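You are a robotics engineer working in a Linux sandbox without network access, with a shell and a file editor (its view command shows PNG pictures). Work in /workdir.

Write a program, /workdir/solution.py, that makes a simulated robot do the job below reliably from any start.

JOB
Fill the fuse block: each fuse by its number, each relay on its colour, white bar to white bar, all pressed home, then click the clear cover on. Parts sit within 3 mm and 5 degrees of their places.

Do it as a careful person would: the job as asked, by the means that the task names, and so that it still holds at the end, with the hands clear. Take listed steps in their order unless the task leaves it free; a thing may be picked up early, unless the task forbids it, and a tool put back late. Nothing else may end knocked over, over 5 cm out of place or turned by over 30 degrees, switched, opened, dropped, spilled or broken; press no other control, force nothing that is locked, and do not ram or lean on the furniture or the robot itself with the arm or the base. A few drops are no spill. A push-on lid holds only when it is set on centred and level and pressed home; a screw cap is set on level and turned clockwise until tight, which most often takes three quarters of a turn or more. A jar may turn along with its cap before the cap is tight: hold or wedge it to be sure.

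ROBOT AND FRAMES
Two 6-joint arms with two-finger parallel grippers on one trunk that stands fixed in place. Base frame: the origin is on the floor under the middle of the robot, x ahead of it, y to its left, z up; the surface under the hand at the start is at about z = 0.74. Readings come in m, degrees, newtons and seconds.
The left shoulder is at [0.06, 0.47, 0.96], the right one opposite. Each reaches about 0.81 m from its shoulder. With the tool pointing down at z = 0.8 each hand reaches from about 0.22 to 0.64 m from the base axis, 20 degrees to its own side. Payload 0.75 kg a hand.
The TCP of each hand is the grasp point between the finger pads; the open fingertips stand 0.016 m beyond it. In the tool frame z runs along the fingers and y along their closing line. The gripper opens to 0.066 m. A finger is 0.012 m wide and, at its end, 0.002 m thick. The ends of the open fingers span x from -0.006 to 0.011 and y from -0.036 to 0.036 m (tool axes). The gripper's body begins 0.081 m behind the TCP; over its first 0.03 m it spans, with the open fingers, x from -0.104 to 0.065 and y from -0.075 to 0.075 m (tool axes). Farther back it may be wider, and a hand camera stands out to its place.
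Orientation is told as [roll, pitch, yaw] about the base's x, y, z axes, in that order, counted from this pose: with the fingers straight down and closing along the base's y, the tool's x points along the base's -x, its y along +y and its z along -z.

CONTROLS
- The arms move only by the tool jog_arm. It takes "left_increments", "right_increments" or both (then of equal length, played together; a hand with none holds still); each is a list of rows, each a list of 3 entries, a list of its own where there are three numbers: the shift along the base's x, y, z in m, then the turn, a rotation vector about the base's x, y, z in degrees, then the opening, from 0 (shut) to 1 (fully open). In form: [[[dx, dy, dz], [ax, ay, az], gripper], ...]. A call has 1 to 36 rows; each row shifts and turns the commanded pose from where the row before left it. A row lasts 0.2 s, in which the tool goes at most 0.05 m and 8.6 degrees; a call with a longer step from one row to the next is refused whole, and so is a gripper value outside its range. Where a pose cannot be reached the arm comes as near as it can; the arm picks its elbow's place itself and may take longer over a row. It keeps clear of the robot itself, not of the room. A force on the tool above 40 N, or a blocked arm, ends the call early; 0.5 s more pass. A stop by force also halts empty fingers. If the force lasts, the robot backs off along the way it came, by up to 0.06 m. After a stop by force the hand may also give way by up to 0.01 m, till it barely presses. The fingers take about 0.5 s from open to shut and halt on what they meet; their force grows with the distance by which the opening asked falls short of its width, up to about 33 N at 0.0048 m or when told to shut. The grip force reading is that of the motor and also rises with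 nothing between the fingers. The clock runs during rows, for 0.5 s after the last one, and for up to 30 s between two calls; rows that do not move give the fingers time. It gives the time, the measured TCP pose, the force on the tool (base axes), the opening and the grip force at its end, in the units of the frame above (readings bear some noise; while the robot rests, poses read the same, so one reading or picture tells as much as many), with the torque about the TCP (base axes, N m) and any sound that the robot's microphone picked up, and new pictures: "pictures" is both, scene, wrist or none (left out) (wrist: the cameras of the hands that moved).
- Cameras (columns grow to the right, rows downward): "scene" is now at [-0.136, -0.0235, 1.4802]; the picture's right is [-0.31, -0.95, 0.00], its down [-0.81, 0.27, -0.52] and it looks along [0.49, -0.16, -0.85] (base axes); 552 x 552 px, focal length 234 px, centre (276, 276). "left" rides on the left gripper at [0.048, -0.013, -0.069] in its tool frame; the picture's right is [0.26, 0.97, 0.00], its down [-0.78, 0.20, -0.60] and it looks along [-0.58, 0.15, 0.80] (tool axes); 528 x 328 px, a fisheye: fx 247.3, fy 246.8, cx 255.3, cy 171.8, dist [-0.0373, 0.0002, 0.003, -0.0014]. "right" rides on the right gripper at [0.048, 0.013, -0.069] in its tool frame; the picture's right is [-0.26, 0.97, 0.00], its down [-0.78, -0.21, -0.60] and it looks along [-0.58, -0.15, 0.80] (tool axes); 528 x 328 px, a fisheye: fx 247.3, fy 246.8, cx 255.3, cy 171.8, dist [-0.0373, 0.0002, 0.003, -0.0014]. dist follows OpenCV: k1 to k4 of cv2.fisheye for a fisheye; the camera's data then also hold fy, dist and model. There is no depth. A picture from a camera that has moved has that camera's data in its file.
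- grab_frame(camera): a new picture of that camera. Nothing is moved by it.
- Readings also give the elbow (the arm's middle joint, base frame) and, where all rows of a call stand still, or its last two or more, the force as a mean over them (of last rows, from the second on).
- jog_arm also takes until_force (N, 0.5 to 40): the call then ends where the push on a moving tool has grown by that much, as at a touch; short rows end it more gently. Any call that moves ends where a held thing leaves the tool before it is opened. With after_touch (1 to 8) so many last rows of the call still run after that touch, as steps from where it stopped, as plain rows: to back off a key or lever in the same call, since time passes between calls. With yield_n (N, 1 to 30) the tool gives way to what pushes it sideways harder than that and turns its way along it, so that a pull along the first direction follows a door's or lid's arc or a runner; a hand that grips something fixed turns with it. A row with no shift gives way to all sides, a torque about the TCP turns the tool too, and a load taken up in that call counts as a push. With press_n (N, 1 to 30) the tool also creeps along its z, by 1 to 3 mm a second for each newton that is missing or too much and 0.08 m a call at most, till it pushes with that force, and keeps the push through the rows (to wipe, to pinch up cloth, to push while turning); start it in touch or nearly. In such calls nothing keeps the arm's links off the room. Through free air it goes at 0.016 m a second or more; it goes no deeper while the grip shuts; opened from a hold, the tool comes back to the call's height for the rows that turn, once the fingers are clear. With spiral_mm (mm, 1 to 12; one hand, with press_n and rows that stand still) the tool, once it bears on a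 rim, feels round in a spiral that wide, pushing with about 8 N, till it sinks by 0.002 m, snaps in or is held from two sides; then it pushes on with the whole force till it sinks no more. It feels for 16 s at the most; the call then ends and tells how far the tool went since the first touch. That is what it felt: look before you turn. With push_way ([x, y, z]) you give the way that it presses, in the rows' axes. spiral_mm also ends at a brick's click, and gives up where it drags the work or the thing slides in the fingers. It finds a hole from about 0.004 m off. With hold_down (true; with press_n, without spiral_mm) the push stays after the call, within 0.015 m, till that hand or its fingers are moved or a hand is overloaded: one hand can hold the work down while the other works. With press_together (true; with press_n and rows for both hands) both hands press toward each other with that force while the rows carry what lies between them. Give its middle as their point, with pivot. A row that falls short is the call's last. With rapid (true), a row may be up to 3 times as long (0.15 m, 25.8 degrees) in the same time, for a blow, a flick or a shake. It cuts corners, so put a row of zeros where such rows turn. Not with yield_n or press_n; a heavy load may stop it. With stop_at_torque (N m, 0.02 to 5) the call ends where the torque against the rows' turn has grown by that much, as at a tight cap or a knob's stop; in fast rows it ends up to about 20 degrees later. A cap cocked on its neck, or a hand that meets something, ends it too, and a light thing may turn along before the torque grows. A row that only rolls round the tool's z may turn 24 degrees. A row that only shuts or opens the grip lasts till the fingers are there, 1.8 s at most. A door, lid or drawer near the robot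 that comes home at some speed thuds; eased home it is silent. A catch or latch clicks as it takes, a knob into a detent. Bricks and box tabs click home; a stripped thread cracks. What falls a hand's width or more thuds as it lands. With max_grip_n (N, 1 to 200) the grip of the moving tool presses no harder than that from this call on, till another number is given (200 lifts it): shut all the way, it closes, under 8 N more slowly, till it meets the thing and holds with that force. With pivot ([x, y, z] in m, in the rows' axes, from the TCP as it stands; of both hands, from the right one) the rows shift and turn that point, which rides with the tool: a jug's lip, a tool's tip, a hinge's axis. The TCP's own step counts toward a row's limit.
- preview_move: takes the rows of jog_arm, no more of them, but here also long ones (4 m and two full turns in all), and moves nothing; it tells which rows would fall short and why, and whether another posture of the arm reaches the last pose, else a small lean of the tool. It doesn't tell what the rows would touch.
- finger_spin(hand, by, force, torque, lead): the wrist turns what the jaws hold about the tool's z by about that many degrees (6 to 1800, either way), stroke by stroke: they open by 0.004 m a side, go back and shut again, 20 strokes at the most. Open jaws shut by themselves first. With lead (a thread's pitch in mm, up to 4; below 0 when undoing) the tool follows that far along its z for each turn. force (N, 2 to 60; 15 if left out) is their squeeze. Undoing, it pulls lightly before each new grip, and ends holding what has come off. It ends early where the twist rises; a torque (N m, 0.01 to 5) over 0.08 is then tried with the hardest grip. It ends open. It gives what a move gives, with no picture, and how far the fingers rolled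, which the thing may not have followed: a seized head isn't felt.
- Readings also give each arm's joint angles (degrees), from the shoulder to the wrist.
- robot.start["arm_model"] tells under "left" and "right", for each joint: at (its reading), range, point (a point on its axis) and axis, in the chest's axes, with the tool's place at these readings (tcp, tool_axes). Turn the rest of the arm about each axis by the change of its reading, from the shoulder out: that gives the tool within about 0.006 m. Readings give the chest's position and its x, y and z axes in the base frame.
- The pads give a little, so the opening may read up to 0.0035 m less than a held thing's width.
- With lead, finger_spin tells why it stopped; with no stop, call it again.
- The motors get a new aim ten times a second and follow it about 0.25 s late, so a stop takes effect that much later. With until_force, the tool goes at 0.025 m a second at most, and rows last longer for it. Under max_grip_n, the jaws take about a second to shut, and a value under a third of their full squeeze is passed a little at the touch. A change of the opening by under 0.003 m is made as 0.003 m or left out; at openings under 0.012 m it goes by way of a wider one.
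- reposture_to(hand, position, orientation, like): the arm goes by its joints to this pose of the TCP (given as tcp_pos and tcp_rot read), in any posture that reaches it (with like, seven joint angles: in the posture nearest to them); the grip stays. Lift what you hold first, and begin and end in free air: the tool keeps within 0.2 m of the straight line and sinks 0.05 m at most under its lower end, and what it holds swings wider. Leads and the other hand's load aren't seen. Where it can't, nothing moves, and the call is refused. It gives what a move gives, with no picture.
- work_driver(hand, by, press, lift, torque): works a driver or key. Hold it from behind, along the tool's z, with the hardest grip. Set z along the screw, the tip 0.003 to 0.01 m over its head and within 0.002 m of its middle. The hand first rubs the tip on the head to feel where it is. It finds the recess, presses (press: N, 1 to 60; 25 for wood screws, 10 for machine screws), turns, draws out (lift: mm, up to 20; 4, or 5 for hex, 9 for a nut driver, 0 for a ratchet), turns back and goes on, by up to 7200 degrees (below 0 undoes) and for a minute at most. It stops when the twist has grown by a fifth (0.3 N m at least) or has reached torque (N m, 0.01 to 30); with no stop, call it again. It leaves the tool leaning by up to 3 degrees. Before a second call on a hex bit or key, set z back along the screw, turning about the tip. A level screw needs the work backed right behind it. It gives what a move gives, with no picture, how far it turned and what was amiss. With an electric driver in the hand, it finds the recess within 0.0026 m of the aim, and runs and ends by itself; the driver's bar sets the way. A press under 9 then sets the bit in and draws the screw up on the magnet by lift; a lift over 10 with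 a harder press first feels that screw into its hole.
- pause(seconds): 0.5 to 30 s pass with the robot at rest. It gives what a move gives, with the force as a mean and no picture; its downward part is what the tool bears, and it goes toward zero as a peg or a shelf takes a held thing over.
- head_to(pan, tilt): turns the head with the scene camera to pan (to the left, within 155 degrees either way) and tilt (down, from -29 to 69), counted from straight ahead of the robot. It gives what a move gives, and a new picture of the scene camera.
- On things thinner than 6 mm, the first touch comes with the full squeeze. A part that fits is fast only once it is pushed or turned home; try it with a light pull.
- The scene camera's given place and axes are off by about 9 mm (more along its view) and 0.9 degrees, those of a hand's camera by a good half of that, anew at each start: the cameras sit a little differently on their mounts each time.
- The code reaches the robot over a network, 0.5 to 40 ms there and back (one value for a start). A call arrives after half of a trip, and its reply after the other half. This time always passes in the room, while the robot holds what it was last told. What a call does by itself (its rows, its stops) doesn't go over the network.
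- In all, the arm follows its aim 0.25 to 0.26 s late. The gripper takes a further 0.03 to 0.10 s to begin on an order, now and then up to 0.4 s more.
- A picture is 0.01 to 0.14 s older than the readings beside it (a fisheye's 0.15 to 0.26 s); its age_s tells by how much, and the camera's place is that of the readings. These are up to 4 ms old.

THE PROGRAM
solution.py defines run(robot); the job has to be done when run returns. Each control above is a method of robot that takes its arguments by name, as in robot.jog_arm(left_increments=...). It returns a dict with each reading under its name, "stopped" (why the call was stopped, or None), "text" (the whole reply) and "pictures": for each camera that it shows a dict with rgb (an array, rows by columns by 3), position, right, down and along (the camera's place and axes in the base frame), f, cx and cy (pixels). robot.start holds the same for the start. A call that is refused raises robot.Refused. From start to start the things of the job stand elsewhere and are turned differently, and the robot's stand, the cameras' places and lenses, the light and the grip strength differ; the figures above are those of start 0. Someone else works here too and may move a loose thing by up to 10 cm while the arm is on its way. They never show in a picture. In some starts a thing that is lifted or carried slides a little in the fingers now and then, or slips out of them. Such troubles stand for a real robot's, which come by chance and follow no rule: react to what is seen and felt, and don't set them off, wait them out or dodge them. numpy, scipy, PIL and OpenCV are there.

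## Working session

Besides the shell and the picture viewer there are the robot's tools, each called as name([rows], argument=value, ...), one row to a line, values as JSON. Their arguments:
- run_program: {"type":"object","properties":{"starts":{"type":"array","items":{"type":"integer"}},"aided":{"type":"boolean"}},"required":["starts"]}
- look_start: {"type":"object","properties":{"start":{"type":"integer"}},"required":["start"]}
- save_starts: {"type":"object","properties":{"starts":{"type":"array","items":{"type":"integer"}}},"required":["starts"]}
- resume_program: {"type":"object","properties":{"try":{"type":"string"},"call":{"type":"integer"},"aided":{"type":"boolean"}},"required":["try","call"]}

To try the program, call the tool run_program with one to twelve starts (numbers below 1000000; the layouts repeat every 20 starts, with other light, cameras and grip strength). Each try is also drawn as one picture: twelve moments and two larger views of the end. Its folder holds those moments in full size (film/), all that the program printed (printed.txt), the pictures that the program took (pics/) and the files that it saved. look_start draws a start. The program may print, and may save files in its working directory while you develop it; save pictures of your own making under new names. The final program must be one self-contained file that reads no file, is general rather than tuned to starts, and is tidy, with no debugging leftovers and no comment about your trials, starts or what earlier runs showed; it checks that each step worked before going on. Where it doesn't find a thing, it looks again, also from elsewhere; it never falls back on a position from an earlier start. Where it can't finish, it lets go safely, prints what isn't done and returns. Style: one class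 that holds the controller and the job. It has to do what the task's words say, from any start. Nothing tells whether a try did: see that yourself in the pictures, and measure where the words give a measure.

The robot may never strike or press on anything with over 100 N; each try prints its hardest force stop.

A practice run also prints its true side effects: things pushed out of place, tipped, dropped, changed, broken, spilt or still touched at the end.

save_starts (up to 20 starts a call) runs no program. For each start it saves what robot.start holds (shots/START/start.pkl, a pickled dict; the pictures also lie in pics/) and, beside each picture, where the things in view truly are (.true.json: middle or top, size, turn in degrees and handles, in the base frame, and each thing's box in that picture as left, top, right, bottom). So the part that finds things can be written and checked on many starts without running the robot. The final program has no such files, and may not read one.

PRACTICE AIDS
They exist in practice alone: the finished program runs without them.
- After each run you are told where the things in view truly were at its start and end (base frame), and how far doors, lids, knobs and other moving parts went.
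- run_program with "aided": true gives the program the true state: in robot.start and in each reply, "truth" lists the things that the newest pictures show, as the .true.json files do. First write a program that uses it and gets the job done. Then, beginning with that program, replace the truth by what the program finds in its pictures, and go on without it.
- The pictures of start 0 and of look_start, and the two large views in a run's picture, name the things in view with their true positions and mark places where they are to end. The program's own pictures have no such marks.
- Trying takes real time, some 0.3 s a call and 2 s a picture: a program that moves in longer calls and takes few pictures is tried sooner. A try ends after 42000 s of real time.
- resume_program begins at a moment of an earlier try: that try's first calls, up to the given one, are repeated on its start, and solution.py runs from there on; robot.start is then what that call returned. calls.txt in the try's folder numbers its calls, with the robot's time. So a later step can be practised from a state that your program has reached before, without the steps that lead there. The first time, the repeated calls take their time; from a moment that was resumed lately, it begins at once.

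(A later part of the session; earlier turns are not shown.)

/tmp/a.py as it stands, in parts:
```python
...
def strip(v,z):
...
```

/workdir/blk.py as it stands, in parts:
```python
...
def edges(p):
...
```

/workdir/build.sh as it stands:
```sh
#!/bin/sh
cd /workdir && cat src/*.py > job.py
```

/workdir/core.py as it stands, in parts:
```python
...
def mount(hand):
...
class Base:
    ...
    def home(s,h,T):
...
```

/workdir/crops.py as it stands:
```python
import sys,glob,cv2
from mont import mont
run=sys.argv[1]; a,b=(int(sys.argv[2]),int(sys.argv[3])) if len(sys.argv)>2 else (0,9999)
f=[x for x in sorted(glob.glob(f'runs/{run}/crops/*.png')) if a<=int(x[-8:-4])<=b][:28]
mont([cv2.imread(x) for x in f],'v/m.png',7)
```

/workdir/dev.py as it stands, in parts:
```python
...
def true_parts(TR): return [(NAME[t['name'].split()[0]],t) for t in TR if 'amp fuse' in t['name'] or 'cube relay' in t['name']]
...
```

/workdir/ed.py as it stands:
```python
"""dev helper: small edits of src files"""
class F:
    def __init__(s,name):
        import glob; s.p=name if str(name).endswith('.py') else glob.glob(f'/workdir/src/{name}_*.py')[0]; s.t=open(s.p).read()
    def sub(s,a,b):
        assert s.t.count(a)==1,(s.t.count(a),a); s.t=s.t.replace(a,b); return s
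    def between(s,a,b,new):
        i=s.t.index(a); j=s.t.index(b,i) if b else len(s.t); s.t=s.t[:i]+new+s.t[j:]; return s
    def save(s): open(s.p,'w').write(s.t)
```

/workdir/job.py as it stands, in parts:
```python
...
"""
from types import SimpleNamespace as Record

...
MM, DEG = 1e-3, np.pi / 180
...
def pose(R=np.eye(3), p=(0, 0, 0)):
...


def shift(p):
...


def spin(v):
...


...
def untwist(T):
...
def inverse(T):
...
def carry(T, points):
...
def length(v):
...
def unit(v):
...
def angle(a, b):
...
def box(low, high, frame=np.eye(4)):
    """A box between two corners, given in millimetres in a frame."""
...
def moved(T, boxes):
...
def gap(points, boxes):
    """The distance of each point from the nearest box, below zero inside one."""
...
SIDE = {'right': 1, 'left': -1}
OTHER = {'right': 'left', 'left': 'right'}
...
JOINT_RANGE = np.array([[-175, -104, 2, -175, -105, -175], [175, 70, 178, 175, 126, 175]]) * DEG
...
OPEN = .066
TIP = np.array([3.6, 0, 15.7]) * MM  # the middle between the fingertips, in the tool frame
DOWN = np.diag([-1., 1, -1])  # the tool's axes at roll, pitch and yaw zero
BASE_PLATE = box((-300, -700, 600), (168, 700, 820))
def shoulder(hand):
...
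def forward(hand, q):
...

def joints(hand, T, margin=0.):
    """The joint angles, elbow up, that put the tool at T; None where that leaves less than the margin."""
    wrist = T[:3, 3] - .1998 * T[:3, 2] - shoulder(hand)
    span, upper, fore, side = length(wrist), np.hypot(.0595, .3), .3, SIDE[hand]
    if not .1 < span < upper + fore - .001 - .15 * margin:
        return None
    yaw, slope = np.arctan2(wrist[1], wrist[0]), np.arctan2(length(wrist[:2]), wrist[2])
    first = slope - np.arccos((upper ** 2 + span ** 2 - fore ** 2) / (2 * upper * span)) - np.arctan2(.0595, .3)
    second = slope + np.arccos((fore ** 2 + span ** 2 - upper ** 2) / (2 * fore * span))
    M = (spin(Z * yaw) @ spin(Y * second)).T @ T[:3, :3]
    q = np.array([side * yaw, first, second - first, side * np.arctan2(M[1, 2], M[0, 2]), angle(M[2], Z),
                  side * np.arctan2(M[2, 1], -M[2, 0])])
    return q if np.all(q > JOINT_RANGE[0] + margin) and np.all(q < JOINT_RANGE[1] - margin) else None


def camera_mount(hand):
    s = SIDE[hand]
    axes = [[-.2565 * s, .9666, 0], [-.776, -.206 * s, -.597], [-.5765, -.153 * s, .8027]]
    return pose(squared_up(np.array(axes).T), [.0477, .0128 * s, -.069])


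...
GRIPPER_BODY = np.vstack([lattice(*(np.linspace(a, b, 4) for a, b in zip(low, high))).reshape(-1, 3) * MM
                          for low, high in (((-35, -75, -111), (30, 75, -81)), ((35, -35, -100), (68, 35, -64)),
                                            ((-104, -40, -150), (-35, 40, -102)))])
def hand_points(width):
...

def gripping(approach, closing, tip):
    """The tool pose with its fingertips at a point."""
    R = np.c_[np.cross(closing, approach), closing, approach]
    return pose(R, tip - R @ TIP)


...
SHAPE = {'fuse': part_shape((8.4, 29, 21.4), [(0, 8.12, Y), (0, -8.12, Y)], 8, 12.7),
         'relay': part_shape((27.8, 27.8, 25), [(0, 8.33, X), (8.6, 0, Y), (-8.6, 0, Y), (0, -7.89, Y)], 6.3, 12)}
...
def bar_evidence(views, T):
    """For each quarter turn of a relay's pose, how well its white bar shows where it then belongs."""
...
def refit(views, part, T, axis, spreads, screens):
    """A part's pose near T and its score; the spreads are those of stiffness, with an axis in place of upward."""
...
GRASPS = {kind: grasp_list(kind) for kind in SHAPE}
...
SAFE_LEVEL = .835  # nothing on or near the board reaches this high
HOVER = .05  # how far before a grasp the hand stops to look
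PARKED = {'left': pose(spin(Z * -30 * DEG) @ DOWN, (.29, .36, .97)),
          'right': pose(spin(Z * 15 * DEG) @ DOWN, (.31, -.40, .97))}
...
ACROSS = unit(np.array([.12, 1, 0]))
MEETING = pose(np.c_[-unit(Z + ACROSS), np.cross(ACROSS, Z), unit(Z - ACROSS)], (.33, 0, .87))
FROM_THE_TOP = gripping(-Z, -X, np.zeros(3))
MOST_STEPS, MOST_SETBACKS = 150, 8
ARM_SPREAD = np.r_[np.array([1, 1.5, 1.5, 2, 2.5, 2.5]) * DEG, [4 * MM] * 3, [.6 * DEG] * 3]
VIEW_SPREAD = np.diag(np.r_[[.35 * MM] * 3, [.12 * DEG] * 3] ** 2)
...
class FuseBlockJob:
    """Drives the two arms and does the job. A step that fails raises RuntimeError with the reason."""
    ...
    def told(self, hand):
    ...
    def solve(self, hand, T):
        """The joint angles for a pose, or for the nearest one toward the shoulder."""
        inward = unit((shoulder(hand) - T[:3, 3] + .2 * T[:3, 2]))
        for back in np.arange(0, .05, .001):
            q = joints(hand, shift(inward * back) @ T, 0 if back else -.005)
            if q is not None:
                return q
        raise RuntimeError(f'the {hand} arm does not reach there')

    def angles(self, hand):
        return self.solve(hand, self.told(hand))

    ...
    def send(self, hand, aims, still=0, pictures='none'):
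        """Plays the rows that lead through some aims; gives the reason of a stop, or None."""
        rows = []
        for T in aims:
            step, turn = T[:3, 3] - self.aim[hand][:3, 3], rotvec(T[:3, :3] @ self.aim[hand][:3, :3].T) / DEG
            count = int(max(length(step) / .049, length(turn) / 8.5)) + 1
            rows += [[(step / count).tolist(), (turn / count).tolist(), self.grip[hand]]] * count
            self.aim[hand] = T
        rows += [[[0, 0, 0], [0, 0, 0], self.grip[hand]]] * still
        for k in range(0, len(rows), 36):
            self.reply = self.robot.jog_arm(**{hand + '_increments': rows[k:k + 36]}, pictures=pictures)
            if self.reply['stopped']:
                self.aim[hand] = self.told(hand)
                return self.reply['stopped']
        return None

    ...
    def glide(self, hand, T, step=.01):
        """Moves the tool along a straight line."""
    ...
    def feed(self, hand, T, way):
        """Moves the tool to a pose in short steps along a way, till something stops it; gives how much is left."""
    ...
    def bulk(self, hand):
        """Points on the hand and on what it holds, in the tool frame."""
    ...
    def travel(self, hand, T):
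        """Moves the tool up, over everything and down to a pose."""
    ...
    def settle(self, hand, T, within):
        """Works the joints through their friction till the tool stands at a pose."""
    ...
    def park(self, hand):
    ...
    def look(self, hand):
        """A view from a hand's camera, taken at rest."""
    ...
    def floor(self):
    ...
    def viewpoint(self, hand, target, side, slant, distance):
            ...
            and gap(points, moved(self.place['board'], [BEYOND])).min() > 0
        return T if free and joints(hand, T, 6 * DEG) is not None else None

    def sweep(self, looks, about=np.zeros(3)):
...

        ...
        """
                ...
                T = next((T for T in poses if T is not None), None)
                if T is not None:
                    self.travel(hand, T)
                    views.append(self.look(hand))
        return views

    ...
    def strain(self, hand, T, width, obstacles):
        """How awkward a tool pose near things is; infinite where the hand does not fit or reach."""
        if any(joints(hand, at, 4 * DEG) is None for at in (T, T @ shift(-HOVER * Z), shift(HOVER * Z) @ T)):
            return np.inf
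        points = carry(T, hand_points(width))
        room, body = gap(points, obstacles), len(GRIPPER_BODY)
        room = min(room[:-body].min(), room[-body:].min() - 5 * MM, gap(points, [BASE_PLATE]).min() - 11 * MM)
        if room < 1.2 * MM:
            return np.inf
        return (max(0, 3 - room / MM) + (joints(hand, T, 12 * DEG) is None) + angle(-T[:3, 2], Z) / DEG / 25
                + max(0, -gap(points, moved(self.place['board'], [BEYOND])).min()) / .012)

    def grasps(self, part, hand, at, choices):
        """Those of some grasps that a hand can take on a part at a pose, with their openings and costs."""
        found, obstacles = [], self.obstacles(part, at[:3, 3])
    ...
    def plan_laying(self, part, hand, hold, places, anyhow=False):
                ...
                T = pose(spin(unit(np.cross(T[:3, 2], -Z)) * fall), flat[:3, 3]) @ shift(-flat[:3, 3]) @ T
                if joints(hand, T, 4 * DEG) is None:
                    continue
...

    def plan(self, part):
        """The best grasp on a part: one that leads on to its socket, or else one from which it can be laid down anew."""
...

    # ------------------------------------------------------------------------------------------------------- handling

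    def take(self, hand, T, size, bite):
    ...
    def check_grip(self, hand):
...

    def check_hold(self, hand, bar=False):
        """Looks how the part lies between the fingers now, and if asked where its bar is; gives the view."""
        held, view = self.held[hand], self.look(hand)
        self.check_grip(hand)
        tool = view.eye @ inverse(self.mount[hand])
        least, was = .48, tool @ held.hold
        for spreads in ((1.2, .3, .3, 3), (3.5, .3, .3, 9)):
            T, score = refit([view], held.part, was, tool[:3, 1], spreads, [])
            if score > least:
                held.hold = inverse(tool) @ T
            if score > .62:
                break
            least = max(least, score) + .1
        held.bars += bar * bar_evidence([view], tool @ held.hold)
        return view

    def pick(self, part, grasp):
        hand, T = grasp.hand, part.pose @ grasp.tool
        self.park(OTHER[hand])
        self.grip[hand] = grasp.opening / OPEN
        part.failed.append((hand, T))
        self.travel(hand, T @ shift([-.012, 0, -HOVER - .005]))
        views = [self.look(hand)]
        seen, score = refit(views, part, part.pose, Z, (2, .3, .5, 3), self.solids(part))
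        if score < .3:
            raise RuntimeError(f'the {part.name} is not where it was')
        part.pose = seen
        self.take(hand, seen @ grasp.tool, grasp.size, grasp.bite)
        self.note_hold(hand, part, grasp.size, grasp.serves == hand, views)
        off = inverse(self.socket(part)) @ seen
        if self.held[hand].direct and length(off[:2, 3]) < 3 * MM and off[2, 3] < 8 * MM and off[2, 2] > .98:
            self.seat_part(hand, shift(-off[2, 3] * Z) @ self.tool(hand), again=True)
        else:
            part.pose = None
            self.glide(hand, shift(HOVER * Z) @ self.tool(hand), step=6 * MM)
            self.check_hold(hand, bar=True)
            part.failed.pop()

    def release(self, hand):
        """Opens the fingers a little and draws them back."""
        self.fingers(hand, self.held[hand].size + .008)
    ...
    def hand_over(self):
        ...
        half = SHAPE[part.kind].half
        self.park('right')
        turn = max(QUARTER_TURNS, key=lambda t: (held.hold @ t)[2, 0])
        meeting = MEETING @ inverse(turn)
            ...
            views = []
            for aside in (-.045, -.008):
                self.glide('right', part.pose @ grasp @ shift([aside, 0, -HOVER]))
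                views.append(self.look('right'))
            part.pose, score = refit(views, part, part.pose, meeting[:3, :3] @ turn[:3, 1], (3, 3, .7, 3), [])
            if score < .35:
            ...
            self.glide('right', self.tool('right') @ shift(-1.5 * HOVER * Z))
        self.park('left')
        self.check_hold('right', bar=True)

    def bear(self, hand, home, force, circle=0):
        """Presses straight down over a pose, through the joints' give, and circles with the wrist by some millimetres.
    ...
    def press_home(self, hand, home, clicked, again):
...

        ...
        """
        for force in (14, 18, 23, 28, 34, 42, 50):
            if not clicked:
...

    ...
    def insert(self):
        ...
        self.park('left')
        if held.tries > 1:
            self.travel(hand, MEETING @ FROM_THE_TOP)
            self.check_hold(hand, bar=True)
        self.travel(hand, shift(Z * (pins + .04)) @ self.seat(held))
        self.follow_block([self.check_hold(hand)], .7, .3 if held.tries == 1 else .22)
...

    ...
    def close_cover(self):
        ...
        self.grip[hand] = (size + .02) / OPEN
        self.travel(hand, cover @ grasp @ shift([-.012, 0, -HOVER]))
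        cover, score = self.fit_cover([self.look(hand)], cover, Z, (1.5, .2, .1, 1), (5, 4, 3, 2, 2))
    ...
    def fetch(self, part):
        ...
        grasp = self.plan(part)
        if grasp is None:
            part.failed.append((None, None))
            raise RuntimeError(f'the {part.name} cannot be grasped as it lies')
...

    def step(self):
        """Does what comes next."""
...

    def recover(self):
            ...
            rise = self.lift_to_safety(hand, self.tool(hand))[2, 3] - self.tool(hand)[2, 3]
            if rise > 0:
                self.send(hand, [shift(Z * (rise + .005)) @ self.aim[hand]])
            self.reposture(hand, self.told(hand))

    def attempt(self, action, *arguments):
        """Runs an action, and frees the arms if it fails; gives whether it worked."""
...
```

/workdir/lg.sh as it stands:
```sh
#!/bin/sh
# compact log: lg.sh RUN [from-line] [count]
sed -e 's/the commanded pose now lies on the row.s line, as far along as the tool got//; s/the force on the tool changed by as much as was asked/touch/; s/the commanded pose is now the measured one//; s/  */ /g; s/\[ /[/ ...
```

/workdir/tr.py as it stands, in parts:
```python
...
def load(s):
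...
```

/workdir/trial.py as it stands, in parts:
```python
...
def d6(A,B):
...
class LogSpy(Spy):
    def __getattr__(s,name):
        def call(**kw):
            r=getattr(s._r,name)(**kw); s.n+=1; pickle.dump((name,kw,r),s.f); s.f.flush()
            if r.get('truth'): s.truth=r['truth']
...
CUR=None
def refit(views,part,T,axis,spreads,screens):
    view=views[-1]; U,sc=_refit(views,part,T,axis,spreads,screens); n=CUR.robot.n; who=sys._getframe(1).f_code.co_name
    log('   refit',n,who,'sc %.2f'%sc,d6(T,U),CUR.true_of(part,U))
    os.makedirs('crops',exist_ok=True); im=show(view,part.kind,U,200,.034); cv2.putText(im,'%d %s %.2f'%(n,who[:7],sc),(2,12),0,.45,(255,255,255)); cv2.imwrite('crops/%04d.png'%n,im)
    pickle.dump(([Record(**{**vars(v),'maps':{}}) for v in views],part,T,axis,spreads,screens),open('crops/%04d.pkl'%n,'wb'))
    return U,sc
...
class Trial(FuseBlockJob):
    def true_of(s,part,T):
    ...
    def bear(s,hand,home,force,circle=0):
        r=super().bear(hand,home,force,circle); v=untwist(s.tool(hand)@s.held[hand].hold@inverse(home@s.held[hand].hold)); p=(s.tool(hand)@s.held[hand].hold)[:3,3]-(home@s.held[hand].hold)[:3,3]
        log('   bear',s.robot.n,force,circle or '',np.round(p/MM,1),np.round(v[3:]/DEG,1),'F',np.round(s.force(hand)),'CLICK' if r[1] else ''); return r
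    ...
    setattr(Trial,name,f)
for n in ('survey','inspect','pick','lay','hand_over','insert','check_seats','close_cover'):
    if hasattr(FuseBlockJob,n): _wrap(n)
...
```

View /workdir/v/m.png

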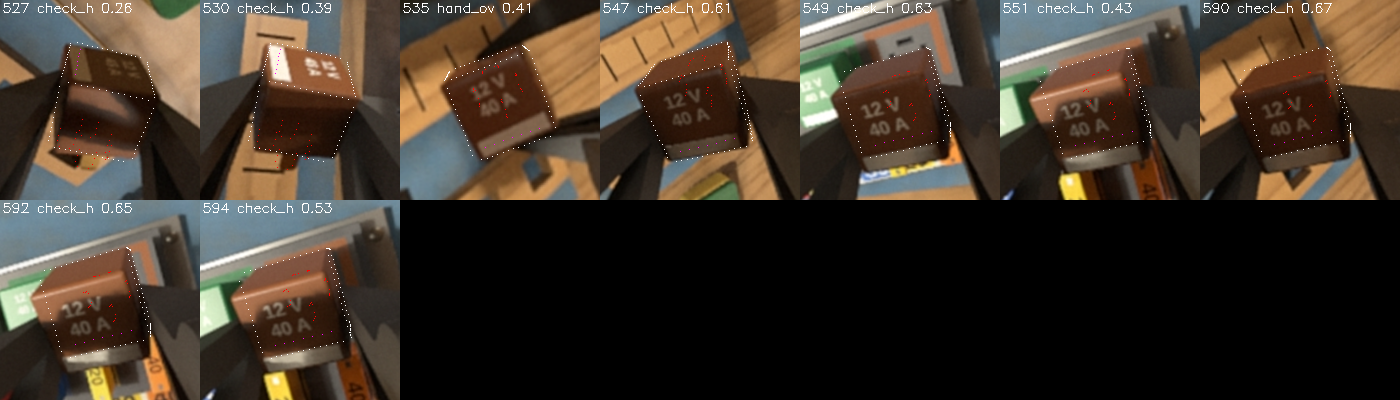

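```bash
cd /workdir && python3 crops.py 022_start96 300 340; ./lg.sh 022_start96 $(($(grep -n "insert 321" runs/022_start96/log.txt | head -1| cut -d: -f1)-7)) 28 150; grep -h "hand_over sc" runs/02[12]*/log.txt | sed 's/  */ /g' | cut -c1-120
```

```text
 bear 305 0 [0.3 -0. 0.3] [0.1 -0. -0.3] F [4. 6. 7.] 
 plan yellow fuse [292. 15. 776.] lead 0.25 err [-7.2 1. -1.2] tilt 0/0 r direct c1.2 lean0 sz8+15 roll0 bite11
pick 307 t=488 yellow fuse
 refit 309 pick sc 0.71 [0. 0.1 -0.] [0.1 -0.2 -1.] err [-7.2 0.9 -1.2] tilt 0/0
 feed 318 n4 [-0.2 -1.7 0.8] [0.5 0. 0.1]
 take 319 [-0.1 -0.7 1.3] [0.3 0.1 0.2] w 7.0 F [-3.2 -8.4 3.5]
 refit 321 hold sc 0.63 [-0. 1.6 0.6] [-6.6 -0. -0.] err [-7.7 1.5 -2.1] tilt 7/4
insert 321 t=503
 refit 324 hold sc 0.54 [-0.1 -0.2 -0.9] [0.9 -0. -0.] err [-7.9 1.8 -2.] tilt 1/10
 refit 324 hold sc 0.58 [-0.1 0. -1.5] [2.3 -0. -0.] err [-7.5 1.8 -2.7] tilt 2/10
 block [0.2 -0. 0.] [-0. -0. -0.1] share 0.66
 refit 326 hold sc 0.60 [-0.1 0.2 -0.5] [1. 0. -0.] err [-7.6 1.1 -2.6] tilt 1/10
 refit 326 hold sc 0.63 [-0.1 0.3 -0.7] [2.3 0. -0.] err [-7.4 1.1 -2.8] tilt 2/10
 block [0. 0.1 0.] [-0. -0. -0.1] share 0.63
 feed 328 n2 [-0.2 -0.5 -0.1] [0.1 -0. 0.3]
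 bear 330 6 [-1.2 -0. 8.8] [0. 0.3 -0.1] F [2. 2. 5.] 
 bear 331 11 [-0.5 -0.1 5.7] [0.2 0. 0.1] F [1. -1. 11.] 
 bear 332 14 [-0.4 -0.1 5.5] [0.1 0. -0.] F [-1. 0. 20.] 
 bear 333 18 [-0.4 -0. 5.4] [0.1 0. -0.1] F [-1. -2. 24.] 
 bear 334 23 [-0.3 0.1 5.2] [0.2 -0.1 -0.] F [0. 2. 30.] 
 bear 335 28 [-0.3 0.1 5.2] [0.2 0. -0.1] F [-3. -3. 32.] 
 bear 336 34 [-0.3 0. 4.5] [0.2 -0.2 -0.2] F [1. -3. 37.] 
 [337] stopped in row 3 (right hand): the force on the tool passed its limit at 40 N (the readings are from after the stop); 
 bear 337 42 [-0.1 -0.4 4.9] [0.1 -0.2 -0.1] F [-2. -1. 1.] 
 [338] stopped in row 4 (right hand): the force on the tool passed its limit at 40 N (the readings are from after the stop); 
 bear 338 50 [-0.1 -0.5 4.8] [0.2 -0.2 -0.1] F [0. 0. 1.] 
 bear 339 20 [-0.2 -0.2 4.6] [0.1 0. -0.] F [-0. -2. 15.] 
 bear 340 0 [-0.1 -0.4 4.8] [0.2 0. -0.] F [-5. -5. -2.] 
 refit 57 hand_over sc 0.56 [-2.5 -0.5 -0.4] [ 0.2 -3.5 -0.1] err [ 3.7 -3.4 0.4] tilt 37/45
 refit 198 hand_over sc 0.68 [-2.8 -1.2 -0.2] [ 0.1 -3.7 -0. ] err [ 4. -2.6 -0.4] tilt 42/50
 refit 82 hand_over sc 0.73 [1.3 1.6 1.5] [ 0.3 -2.4 0.2] err [-0.6 -4. -0.5] tilt 38/45
 refit 158 hand_over sc 0.74 [-0.3 1.1 1. ] [-0.1 2.9 0.1] err [-0.5 -1.5 0.3] tilt 44/45
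 refit 277 hand_over sc 0.67 [ 2.4 1.8 -0.5] [ 0.3 -8.3 0.2] err [ 0.1 -3.1 -4.1] tilt 37/49
 refit 416 hand_over sc 0.77 [-0.5 1.9 1.9] [ 0.3 1.7 -0. ] err [-0.6 -2.2 0.4] tilt 43/45
 refit 494 hand_over sc 0.63 [-2.4 -1.7 -0.5] [-1.2 0.3 0.1] err [ 0. 0. -1.3] tilt 47/46
 refit 566 hand_over sc 0.51 [ 3.9 4.6 -1.5] [-0.2 -5.2 -0.9] err [-5.8 2.3 -1.3] tilt 51/46
 refit 645 hand_over sc 0.62 [-2.2 -1.4 -0.6] [-0.2 0.6 0.2] err [ 0.6 0.3 -2. ] tilt 46/46
 refit 745 hand_over sc 0.53 [ 0.4 0.1 -2.8] [ 0.7 0.2 -0.2] err [-0.3 -0.6 -0.9] tilt 47/47
 refit 73 hand_over sc 0.66 [3.3 1.9 1.5] [ 0.1 -5. 0.2] err [-1.4 -3.1 -2. ] tilt 41/50
 refit 155 hand_over sc 0.53 [2.1 0.9 1.2] [0. 3.3 0.5] err [-2.3 -1.7 -0.7] tilt 48/50
 refit 242 hand_over sc 0.60 [1.5 1.2 0.6] [ 0.3 2.8 -0.9] err [-2.3 -1.4 -1.6] tilt 48/50
 refit 318 hand_over sc 0.61 [3. 1.9 0.3] [ 0.2 -3.6 0.5] err [-1.3 -2.7 -2.8] tilt 41/49
 refit 391 hand_over sc 0.73 [1.9 1.5 0.3] [0.2 3.4 0.4] err [-1.1 -0.8 -1.1] tilt 49/51
 refit 136 hand_over sc 0.56 [-0.5 0.6 -0.2] [0. 1. 0.2] err [ 8. 1.2 -0.5] tilt 43/45
 refit 271 hand_over sc 0.61 [-2.3 -0.3 -3.9] [1.3 0.6 0.1] err [ 9. 3.1 -1.3] tilt 43/42
 refit 356 hand_over sc 0.62 [ 1.2 -0.8 -1.7] [-0.6 -1.2 0.9] err [ 7.9 2.9 -1.2] tilt 45/45
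 refit 177 hand_over sc 0.61 [-1.7 -0.3 0.3] [ 0.1 -1.1 0.7] err [-1.5 -1.9 0.2] tilt 45/51
 refit 284 hand_over sc 0.80 [-3.2 0.7 1.6] [0.2 1.7 0.1] err [-1.5 -2. 2.2] tilt 45/46
 refit 432 hand_over sc 0.64 [ 4.1 -1.7 -3.4] [-0.4 -0.9 0.6] err [ 0.1 2.5 -1.5] tilt 47/46
 refit 77 hand_over sc 0.68 [ 1.2 1.5 -0.4] [ 0.4 -5.2 -0.5] err [ 3.6 -1.2 -3.6] tilt 40/50
 refit 185 hand_over sc 0.73 [2.2 0.6 0.9] [ 0.2 -5.1 0.4] err [ 2.8 -2.2 -2.8] tilt 40/50
 refit 327 hand_over sc 0.66 [ 0.4 0.3 -2.2] [2.1 0. 0.1] err [ 3.7 0.7 -0.9] tilt 43/43
 refit 417 hand_over sc 0.70 [ 2.1 -0.7 -2.2] [-0.3 0.1 -0.8] err [ 3.7 1.9 -2.2] tilt 44/45
 refit 476 hand_over sc 0.61 [ 1.1 0.6 -2.9] [-0.2 -0.2 -0.4] err [ 3.6 2.2 -4.3] tilt 46/47
 refit 535 hand_over sc 0.41 [ 0.3 -1.8 -2.5] [-0.2 6.6 1.4] err [ 3.7 0.5 -3.7] tilt 39/45
 refit 95 hand_over sc 0.67 [-0.9 -1.1 0.9] [ 0. -0.2 0.2] err [-8.6 -0.9 0.3] tilt 45/50
 refit 166 hand_over sc 0.69 [-1. -0.7 0.9] [ 0.1 1.5 -0.4] err [-7.9 -0.8 0.7] tilt 46/50
 refit 275 hand_over sc 0.63 [-1.1 -0.6 0.9] [-0. -0.2 -0.1] err [-8. -0.4 0.1] tilt 45/50
 refit 424 hand_over sc 0.80 [-1.8 -0.5 1.2] [ 0. 1.3 -0.5] err [-7.8 -0.5 0.3] tilt 47/50
 refit 498 hand_over sc 0.59 [-0.2 0.2 -3.4] [ 2.1 -0.2 -0.1] err [-7. 2.4 -1.3] tilt 46/46
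 refit 619 hand_over sc 0.59 [ 1.1 -0.3 -2.7] [-0. 0.9 -0.1] err [-6.6 1.8 -2.2] tilt 45/46
 refit 696 hand_over sc 0.50 [-0.3 -0.9 -4.7] [ 0.6 -0.1 -0.2] err [-6.4 4.1 -2.7] tilt 45/43
```

View /workdir/v/m.png

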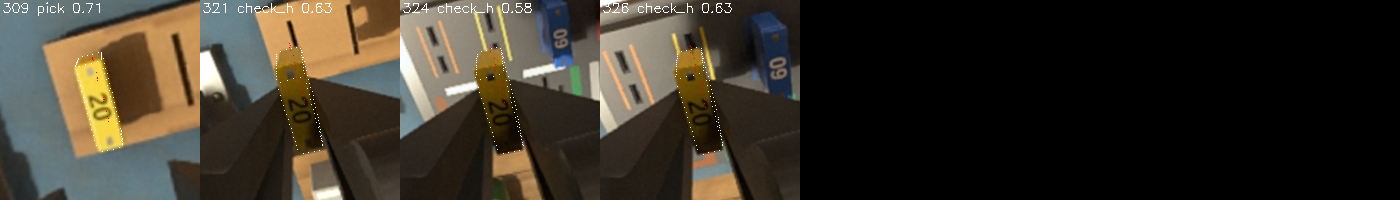

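```bash
cd /workdir && for r in 021_start60 021_start67 021_start73 022_start81 022_start86 022_start92 022_start96; do python3 - $r <<'E'
import sys,re
L=[re.sub(r' +',' ',l).replace('[ ','[').replace(' ]',']').strip() for l in open(f'runs/{sys.argv[1]}/log.txt')]
out=[];name='';tilt='';hs=[];w=''
for l in L:
    if l.startswith('pick'): name=l.split(' ')[3][:2]+l.split(' ')[4][0].upper(); hs=[]
    if l.startswith('close_cover'): name='cov'; hs=[]; tilt=''
    if l.startswith('take'): w=l.split(' w ')[1].split(' ')[0]
    if 'check_hold' in l and 'tilt' in l: tilt=l.split('/')[-1]
    if l.startswith('bear'):
        f=l.split(' ')[2]; v=re.findall(r'\[([^\]]*)\]',l); h=float(v[0].split(' ')[2]); F=v[2].split(' ')
        if 'CLICK' in l: out.append(f'{name} w{w} t{tilt} {f}N h{hs[-1][0] if hs else ""}>{h} F{hs[-1][1] if hs else ""}')
        hs.append((h,','.join(x.rstrip('.') for x in F)))
print(sys.argv[1],' | '.join(out))
E
done
```

```text
021_start60 grF w8.4 t3 23N h4.8>0.7 F2,2,21 | yeF w7.0 t0 18N h3.5>-0.8 F5,6,12 | reF w7.3 t1 23N h2.9>-1.0 F5,4,16 | blF w8.4 t5 18N h5.1>1.2 F4,3,14 | yeF w7.0 t0 28N h2.7>-0.9 F2,1,27 | orF w7.0 t0 28N h0.8>-1.4 F9,4,15 | blR w26.9 t1 23N h2.1>-1.4 F6,5,18
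021_start67 grF w8.4 t2 14N h7.1>0.0 F2,2,6 | yeF w7.9 t0 23N h3.2>-1.5 F2,1,22 | reF w7.9 t4 23N h3.3>-1.2 F0,2,13 | blF w9.0 t3 28N h3.2>-0.9 F4,2,20 | yeF w6.8 t1 28N h2.8>-1.3 F3,2,26 | orF w7.9 t1 18N h1.0>-1.2 F4,3,10 | blR w26.8 t1 18N h3.6>-0.4 F3,5,15 | grR w27.7 t4 28N h2.5>-1.0 F0,0,28 | brR w26.8 t1 28N h1.1>-0.8 F4,3,22 | grR w26.8 t1 23N h1.1>-0.4 F3,4,21 | cov w13.2 t 14N h6.6>-0.5 F1,1,3
021_start73 grF w8.7 t3 14N h3.5>-0.9 F4,4,12 | yeF w7.9 t1 18N h0.8>-0.7 F6,7,13 | reF w7.9 t2 18N h3.2>-1.1 F1,1,17 | blF w8.5 t3 23N h2.7>-1.4 F6,5,22
022_start81 yeF w7.0 t1 18N h3.4>-0.9 F4,5,14 | reF w7.8 t1 28N h3.2>-0.4 F4,4,26 | blF w7.0 t1 28N h2.8>-0.8 F0,-0,24 | yeF w7.0 t1 23N h1.0>-0.3 F4,6,11 | orF w7.0 t1 23N h0.9>-0.8 F6,4,13 | blR w26.9 t0 23N h3.4>-0.2 F-2,-2,20 | grR w26.9 t1 28N h3.0>-0.8 F1,-0,25 | grR w26.9 t1 23N h3.1>-0.6 F1,2,20 | brR w26.9 t2 23N h3.2>-0.2 F-0,-1,16
022_start86 yeF w7.0 t1 23N h0.6>-1.0 F2,2,15 | reF w8.0 t1 23N h0.2>-0.9 F4,6,13 | blF w8.0 t0 14N h7.5>4.9 F2,3,7 | yeF w7.8 t0 23N h2.2>-0.8 F5,5,15 | orF w8.0 t5 28N h4.5>2.6 F0,0,27 | blR w26.8 t3 42N h-0.0>-0.9 F2,1,31 | grR w27.0 t1 23N h3.0>-0.0 F2,2,18 | grR w27.0 t1 23N h1.6>-1.6 F2,4,20 | brR w26.8 t4 42N h0.1>-1.0 F3,1,32
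022_start92 grF w8.1 t1 18N h1.9>-2.9 F6,2,11 | yeF w7.2 t1 18N h2.3>-1.4 F6,2,15 | reF w7.2 t0 18N h3.5>-0.7 F4,2,14 | blF w8.2 t3 18N h2.7>-1.1 F4,2,15 | yeF w7.2 t0 18N h3.0>-1.3 F-0,1,16 | orF w7.2 t0 23N h1.7>-1.6 F1,0,21 | blR w26.8 t2 34N h-0.4>-2.4 F2,0,28 | grR w26.9 t0 28N h0.5>-0.7 F5,2,22 | grR w26.8 t0 28N h1.4>-1.1 F1,2,21 | brR w27.0 t1 23N h3.1>-0.8 F-0,0,24 | cov w13.4 t 28N h0.1>-0.8 F-4,-1,27
022_start96 grF w8.1 t3 18N h3.4>-0.8 F0,-2,17 | yeF w7.8 t3 18N h3.7>-0.3 F2,2,18 | reF w7.0 t1 18N h1.1>-1.1 F4,4,10 | blF w8.1 t3 28N h3.7>0.0 F-2,-3,24 | yeF w7.8 t10 42N h4.2>-0.2 F2,1,33 | orF w7.8 t2 23N h0.4>-1.2 F3,2,15 | blR w26.6 t2 23N h4.0>0.4 F3,4,21 | grR w26.6 t0 28N h1.3>-1.2 F5,6,21 | grR w27.0 t1 23N h2.1>-1.2 F5,4,20 | brR w27.0 t2 23N h2.3>-0.7 F-1,-1,20 | cov w13.3 t 14N h3.1>-1.3 F3,3,5
```

```bash
cd /workdir && cp -r src src_v2 && python3 - <<'E'
from ed import F
F(1).between("def joints(hand, T, margin=0.):","    yaw, slope",'''def joints(hand, T):
    """The joint angles, elbow up, that put the tool at T; None beyond the arm's length."""
    wrist = T[:3, 3] - .1998 * T[:3, 2] - shoulder(hand)
    span, upper, fore, side = length(wrist), np.hypot(.0595, .3), .3, SIDE[hand]
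    if not .1 < span < upper + fore - .0003:
        return None
''').between("    q = np.array([side * yaw","\n\ndef camera_mount",'''    return np.array([side * yaw, first, second - first, side * np.arctan2(M[1, 2], M[0, 2]), angle(M[2], Z),
                     side * np.arctan2(M[2, 1], -M[2, 0])])
''').sub('''def gripping(''','''def finger_boxes(width):
    return [box((-7, side * width / 2 / MM, -30), (12.5, side * (width / 2 / MM + 7), 17)) for side in (-1, 1)]


def gripping(''').save()
f=F(5)
f.sub("joints(hand, shift(inward * back) @ T, 0 if back else -.005)","joints(hand, shift(inward * back) @ T)")
f.sub('''    def angles(self, hand):''','''    def leeway(self, hand, T, points):
        """How far the joints stay from their ends at a tool pose; below zero if some points meet the robot's base."""
        q = joints(hand, T)
        if q is None:
            return -1
        both = np.array([q, q - self.offset[hand]])
        if min(gap(carry(at, points), [BASE_PLATE]).min() for at in (T, forward(hand, both[1]))) < .012:
            return -1
        return min((both - JOINT_RANGE[0]).min(), (JOINT_RANGE[1] - both).min(), (q[2] - 25 * DEG) / 2)

    def angles(self, hand):''')
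f.sub('''            if self.reply['stopped']:
                self.aim[hand] = self.told(hand)
''','''            if 'out of reach' in self.reply['text']:
                self.aim[hand] = self.told(hand)
                raise RuntimeError(f'the {hand} arm does not reach there')
            if self.reply['stopped']:
                self.aim[hand] = self.told(hand)
''')
f.sub("return T if free and joints(hand, T, 6 * DEG) is not None else None","return T if free and self.leeway(hand, T, self.bulk(hand)) > 6 * DEG else None")
f.sub('''                if T is not None:
                    self.travel(hand, T)
                    views''','''                if T is not None and self.attempt(self.travel, hand, T):
                    views''')
f.sub("HOVER = .05  # how far before a grasp the hand stops to look\n","HOVER = .05  # how far before a grasp the hand lines up\nLAST_LOOK = shift([-.012, 0, -.055])  # where it stops to look before that\n")
f.sub("FROM_THE_TOP = gripping(-Z, -X, np.zeros(3))\n","""FROM_THE_TOP = gripping(-Z, -X, np.zeros(3))
SHOWING = {hand: gripping(unit(s * ACROSS - Z), unit(ACROSS + s * Z), MEETING[:3, 3]) for hand, s in SIDE.items()}
""")
f.save()
f=F(6)
f.between("        if any(joints(hand, at, 4 * DEG)","                + max(0, -gap",'''        points = carry(T, hand_points(width))
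        room, body = gap(points, obstacles), len(GRIPPER_BODY)
        room = min(room[:-body].min(), room[-body:].min() - 5 * MM)
        if room < 1.2 * MM:
            return np.inf
        leeway = min(self.leeway(hand, at, hand_points(width)) for at in (T, T @ LAST_LOOK, shift(HOVER * Z) @ T))
        if leeway < 4 * DEG:
            return np.inf
        return (max(0, 3 - room / MM) + (leeway < 12 * DEG) + angle(-T[:3, 2], Z) / DEG / 25
''')
f.sub("if joints(hand, T, 4 * DEG) is None:","if joints(hand, T) is None:")
f.sub("T @ shift([-.012, 0, -HOVER - .005])","T @ LAST_LOOK").sub("cover @ grasp @ shift([-.012, 0, -HOVER])","cover @ grasp @ LAST_LOOK")
f.sub('''    # ------------------------------------------------------------------------------------------------------- handling
''','''    def plan_drag(self, part):
        """A hand, the pose at which its fingertips rest on a part, and a way over the ground to more room; or None."""
        shape, centre = SHAPE[part.kind], part.pose[:3, 3]
        obstacles, outline = self.obstacles(part, centre), carry(part.pose, np.vstack([shape.edges.at, shape.points]))
        top, best = centre + Z * (shape.half / (np.abs(part.pose[2, :3]) + 1e-9)).min(), (np.inf, None)
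        touches = [(hand, pose(R, top - R @ TIP)) for hand in SIDE for yaw in range(0, 360, 30) for lean in (-30, 0, 30)
                   for R in [spin(Z * yaw * DEG) @ spin(Y * lean * DEG) @ DOWN]]
        touches = sorted(((self.strain(hand, T, DRAG_WIDTH, obstacles), hand, T) for hand, T in touches),
                         key=lambda touch: touch[0])
        for yaw in range(0, 360, 15):
            way = self.place['board'][:3, :3] @ spin(Z * yaw * DEG) @ X * .045
            room = min(gap(outline + t * way, obstacles).min() for t in (.15, .3, .5, .75, 1))
            if room < min(gap(outline, obstacles).min(), 0) - MM or gap(centre + way, self.floor()) > .03:
                continue
            ease = min((g.cost for hand in SIDE
                        for g in self.grasps(part, hand, shift(way) @ part.pose, GRASPS[part.kind][::5])), default=20)
            for cost, hand, T in touches[:6]:
                cost += ease - room / MM + self.strain(hand, shift(way) @ T, DRAG_WIDTH, obstacles)
                if cost < best[0]:
                    best = cost, (hand, T, way)
        return best[1]

    # ------------------------------------------------------------------------------------------------------- handling
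''')
f.between("    def check_hold(","    def pick(",'''    def check_hold(self, hand, bar=False):
        """Looks where the part lies between the fingers now, and if asked where its bar is; gives the view."""
        held, view = self.held[hand], self.look(hand)
        self.check_grip(hand)
        tool = view.eye @ inverse(self.mount[hand])
        T, score = refit([view], held.part, tool @ held.hold, tool[:3, 1], (1.2, .3, .3, .5), [])
        if score > .48:
            held.hold = inverse(tool) @ T
        held.bars += bar * bar_evidence([view], tool @ held.hold)
        return view

    def examine(self, hand):
        """Shows the part in a hand to the other hand's camera, which sees from the side if it has turned or slid."""
        held, other, views = self.held[hand], OTHER[hand], []
        self.park(other)
        self.travel(hand, SHOWING[hand])
        self.grip[other] = 1.
        self.travel(other, SHOWING[other] @ shift([0, 0, -.1]))
        for aside in ((0, .015), (-.035, -.015)):
            self.glide(other, SHOWING[other] @ shift([*aside, -.065]))
            views.append(self.look(other))
        self.park(other)
        self.check_grip(hand)
        tool = self.tool(hand)
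        T, score = refit(views, held.part, tool @ held.hold, tool[:3, 1], (3, 2, 2, 8),
                         moved(tool, finger_boxes(held.size)))
        change = untwist(inverse(tool @ held.hold) @ T)
        if score > .45 and (length(change[:3]) > 4.5 * MM or length(change[3:]) > 4 * DEG):
            held.hold = inverse(tool) @ T
            held.hold[1, 3] = 0
        self.check_hold(hand, bar=True)

    def drag(self, part, hand, T, way):
        """Rests the fingertips on a part and draws it a little way over the ground."""
        self.park(OTHER[hand])
        self.grip[hand] = DRAG_WIDTH / OPEN
        self.travel(hand, T @ shift(-HOVER * Z))
        self.glide(hand, shift(6 * MM * Z) @ T)
        self.settle(hand, shift(6 * MM * Z) @ T, 1.2 * MM)
        self.feed(hand, T, -Z)
        for t in np.linspace(0, 1, 7):
            self.bear(hand, shift(way * t) @ T, 8)
        self.glide(hand, shift(HOVER * Z) @ self.tool(hand))
        part.pose = shift(way) @ part.pose

''')
f.sub('''        self.park('right')
        turn = max''','''        self.examine('left')
        turn = max''')
f.sub("for aside in (-.045, -.008):","for aside in (.04, -.045, -.008):").sub("(3, 3, .7, 3), [])","(3, 3, .7, 1), [])")
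f.sub('''        self.park('left')
        self.check_hold('right', bar=True)
''','''        self.park('left')
''')
f.sub('''        if held.tries > 1:
            self.travel(hand, MEETING @ FROM_THE_TOP)
            self.check_hold(hand, bar=True)
''','''        self.examine(hand)
''')
f.sub("(14, 18, 23, 28, 34, 42, 50)","(14, 18, 23, 28, 34, 42)")
f.between("        if grasp is None:\n            part.failed","    def step(",'''        if grasp:
            return self.pick(part, grasp)
        part.failed.append((None, None))
        drag = self.plan_drag(part)
        if drag is None:
            raise RuntimeError(f'the {part.name} cannot be grasped as it lies')
        self.drag(part, *drag)

''')
f.sub('''            if rise > 0:
                self.send(hand, [shift(Z * (rise + .005)) @ self.aim[hand]])
''','''            if rise > 0:
                with suppress(RuntimeError):
                    self.send(hand, [shift(Z * (rise + .005)) @ self.aim[hand]])
''')
f.save()
F(1).sub("from types import","from contextlib import suppress\nfrom types import").save()
F(5).sub("PARKED = {","DRAG_WIDTH = .007\nPARKED = {").save()
t=F('trial.py')
t.sub("r=super().bear(hand,home,force,circle); v=untwist(s.tool(hand)@s.held[hand].hold@inverse(home@s.held[hand].hold)); p=(s.tool(hand)@s.held[hand].hold)[:3,3]-(home@s.held[hand].hold)[:3,3]",
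 "r=super().bear(hand,home,force,circle); H=s.held[hand].hold if s.held[hand] else np.eye(4); v=untwist(s.tool(hand)@inverse(home)); p=(s.tool(hand)@H)[:3,3]-(home@H)[:3,3]")
t.sub("'pick','lay',","'pick','drag','examine','lay',")
t.sub("d6(T,U),CUR.true_of(part,U))","d6(T,U),CUR.true_of(part,U),'was',CUR.true_of(part,T)[4:].replace('tilt','t'))")
t.sub("pickle.dump(([Record(**{**vars(v),'maps':{}}) for v in views],part,T,axis,spreads,screens),open('crops/%04d.pkl'%n,'wb'))","pickle.dump(([Record(**{**vars(v),'maps':{}}) for v in views],part,T,axis,spreads,screens,who,[t for k,t in true_parts(CUR.robot.truth) if k==part.name]),open('crops/%04d.pkl'%n,'wb'))")
t.sub("s.n+=1; pickle.dump((name,kw,r),s.f); s.f.flush()","s.n+=1; pickle.dump((name,kw,{k:v for k,v in r.items() if k not in('pictures','truth')}),s.f); s.f.flush()")
t.save()
E
./build.sh; cat > t_base.py <<'E'
from job import *
import trial,pickle,glob,sys,time
np.set_printoptions(suppress=True,precision=1,linewidth=200)
s=pickle.load(open('runs/022_start81/st_0042.pkl','rb')); p=s.parts[0]
t0=time.time(); print(FuseBlockJob.plan(s,p),time.time()-t0); hand,T,way=s.plan_drag(p); print(hand,T[:3,3]*1000,T[:3,2],T[:3,1],way*1000,time.time()-t0)
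p.pose=shift(way)@p.pose; print(FuseBlockJob.plan(s,p))
for h in SIDE: print(h,joints(h,SHOWING[h])/DEG,joints(h,SHOWING[h]@shift([-.035,-.015,-.065]))/DEG,joints(h,SHOWING[h]@shift([0,0,-.1]))/DEG)
E
python3 t_base.py
```

```text
None 0.6151535511016846
left [220.3 168.2 762.8] [-0.5  0.  -0.9] [-0. -1.  0.] [45.   1.2 -0. ] 2.350083351135254
namespace(tool=array([[ 0.,  0.,  1., -0.],
       [ 0., -1.,  0.,  0.],
       [ 1.,  0., -0., -0.],
       [ 0.,  0.,  0.,  1.]]), size=np.float64(0.029), serves='left', roll=np.int64(0), bite=np.float64(0.0072000000000000015), cost=np.float64(4.762067189290885), hand='left', opening=np.float64(0.044))
right [ 51.3  23.6 105.4  65.3  24.3   3.1] [ 42.3  15.8 109.8  60.3  32.1   2.5] [ 45.2   6.8 114.9  54.7  32.2  11. ]
left [47.6 27.2 99.  60.9 37.8 -4.2] [41.1 22.7 94.1 52.3 47.7  2.9] [ 39.7  13.3 105.6  53.9  47.3  -0.5]
```

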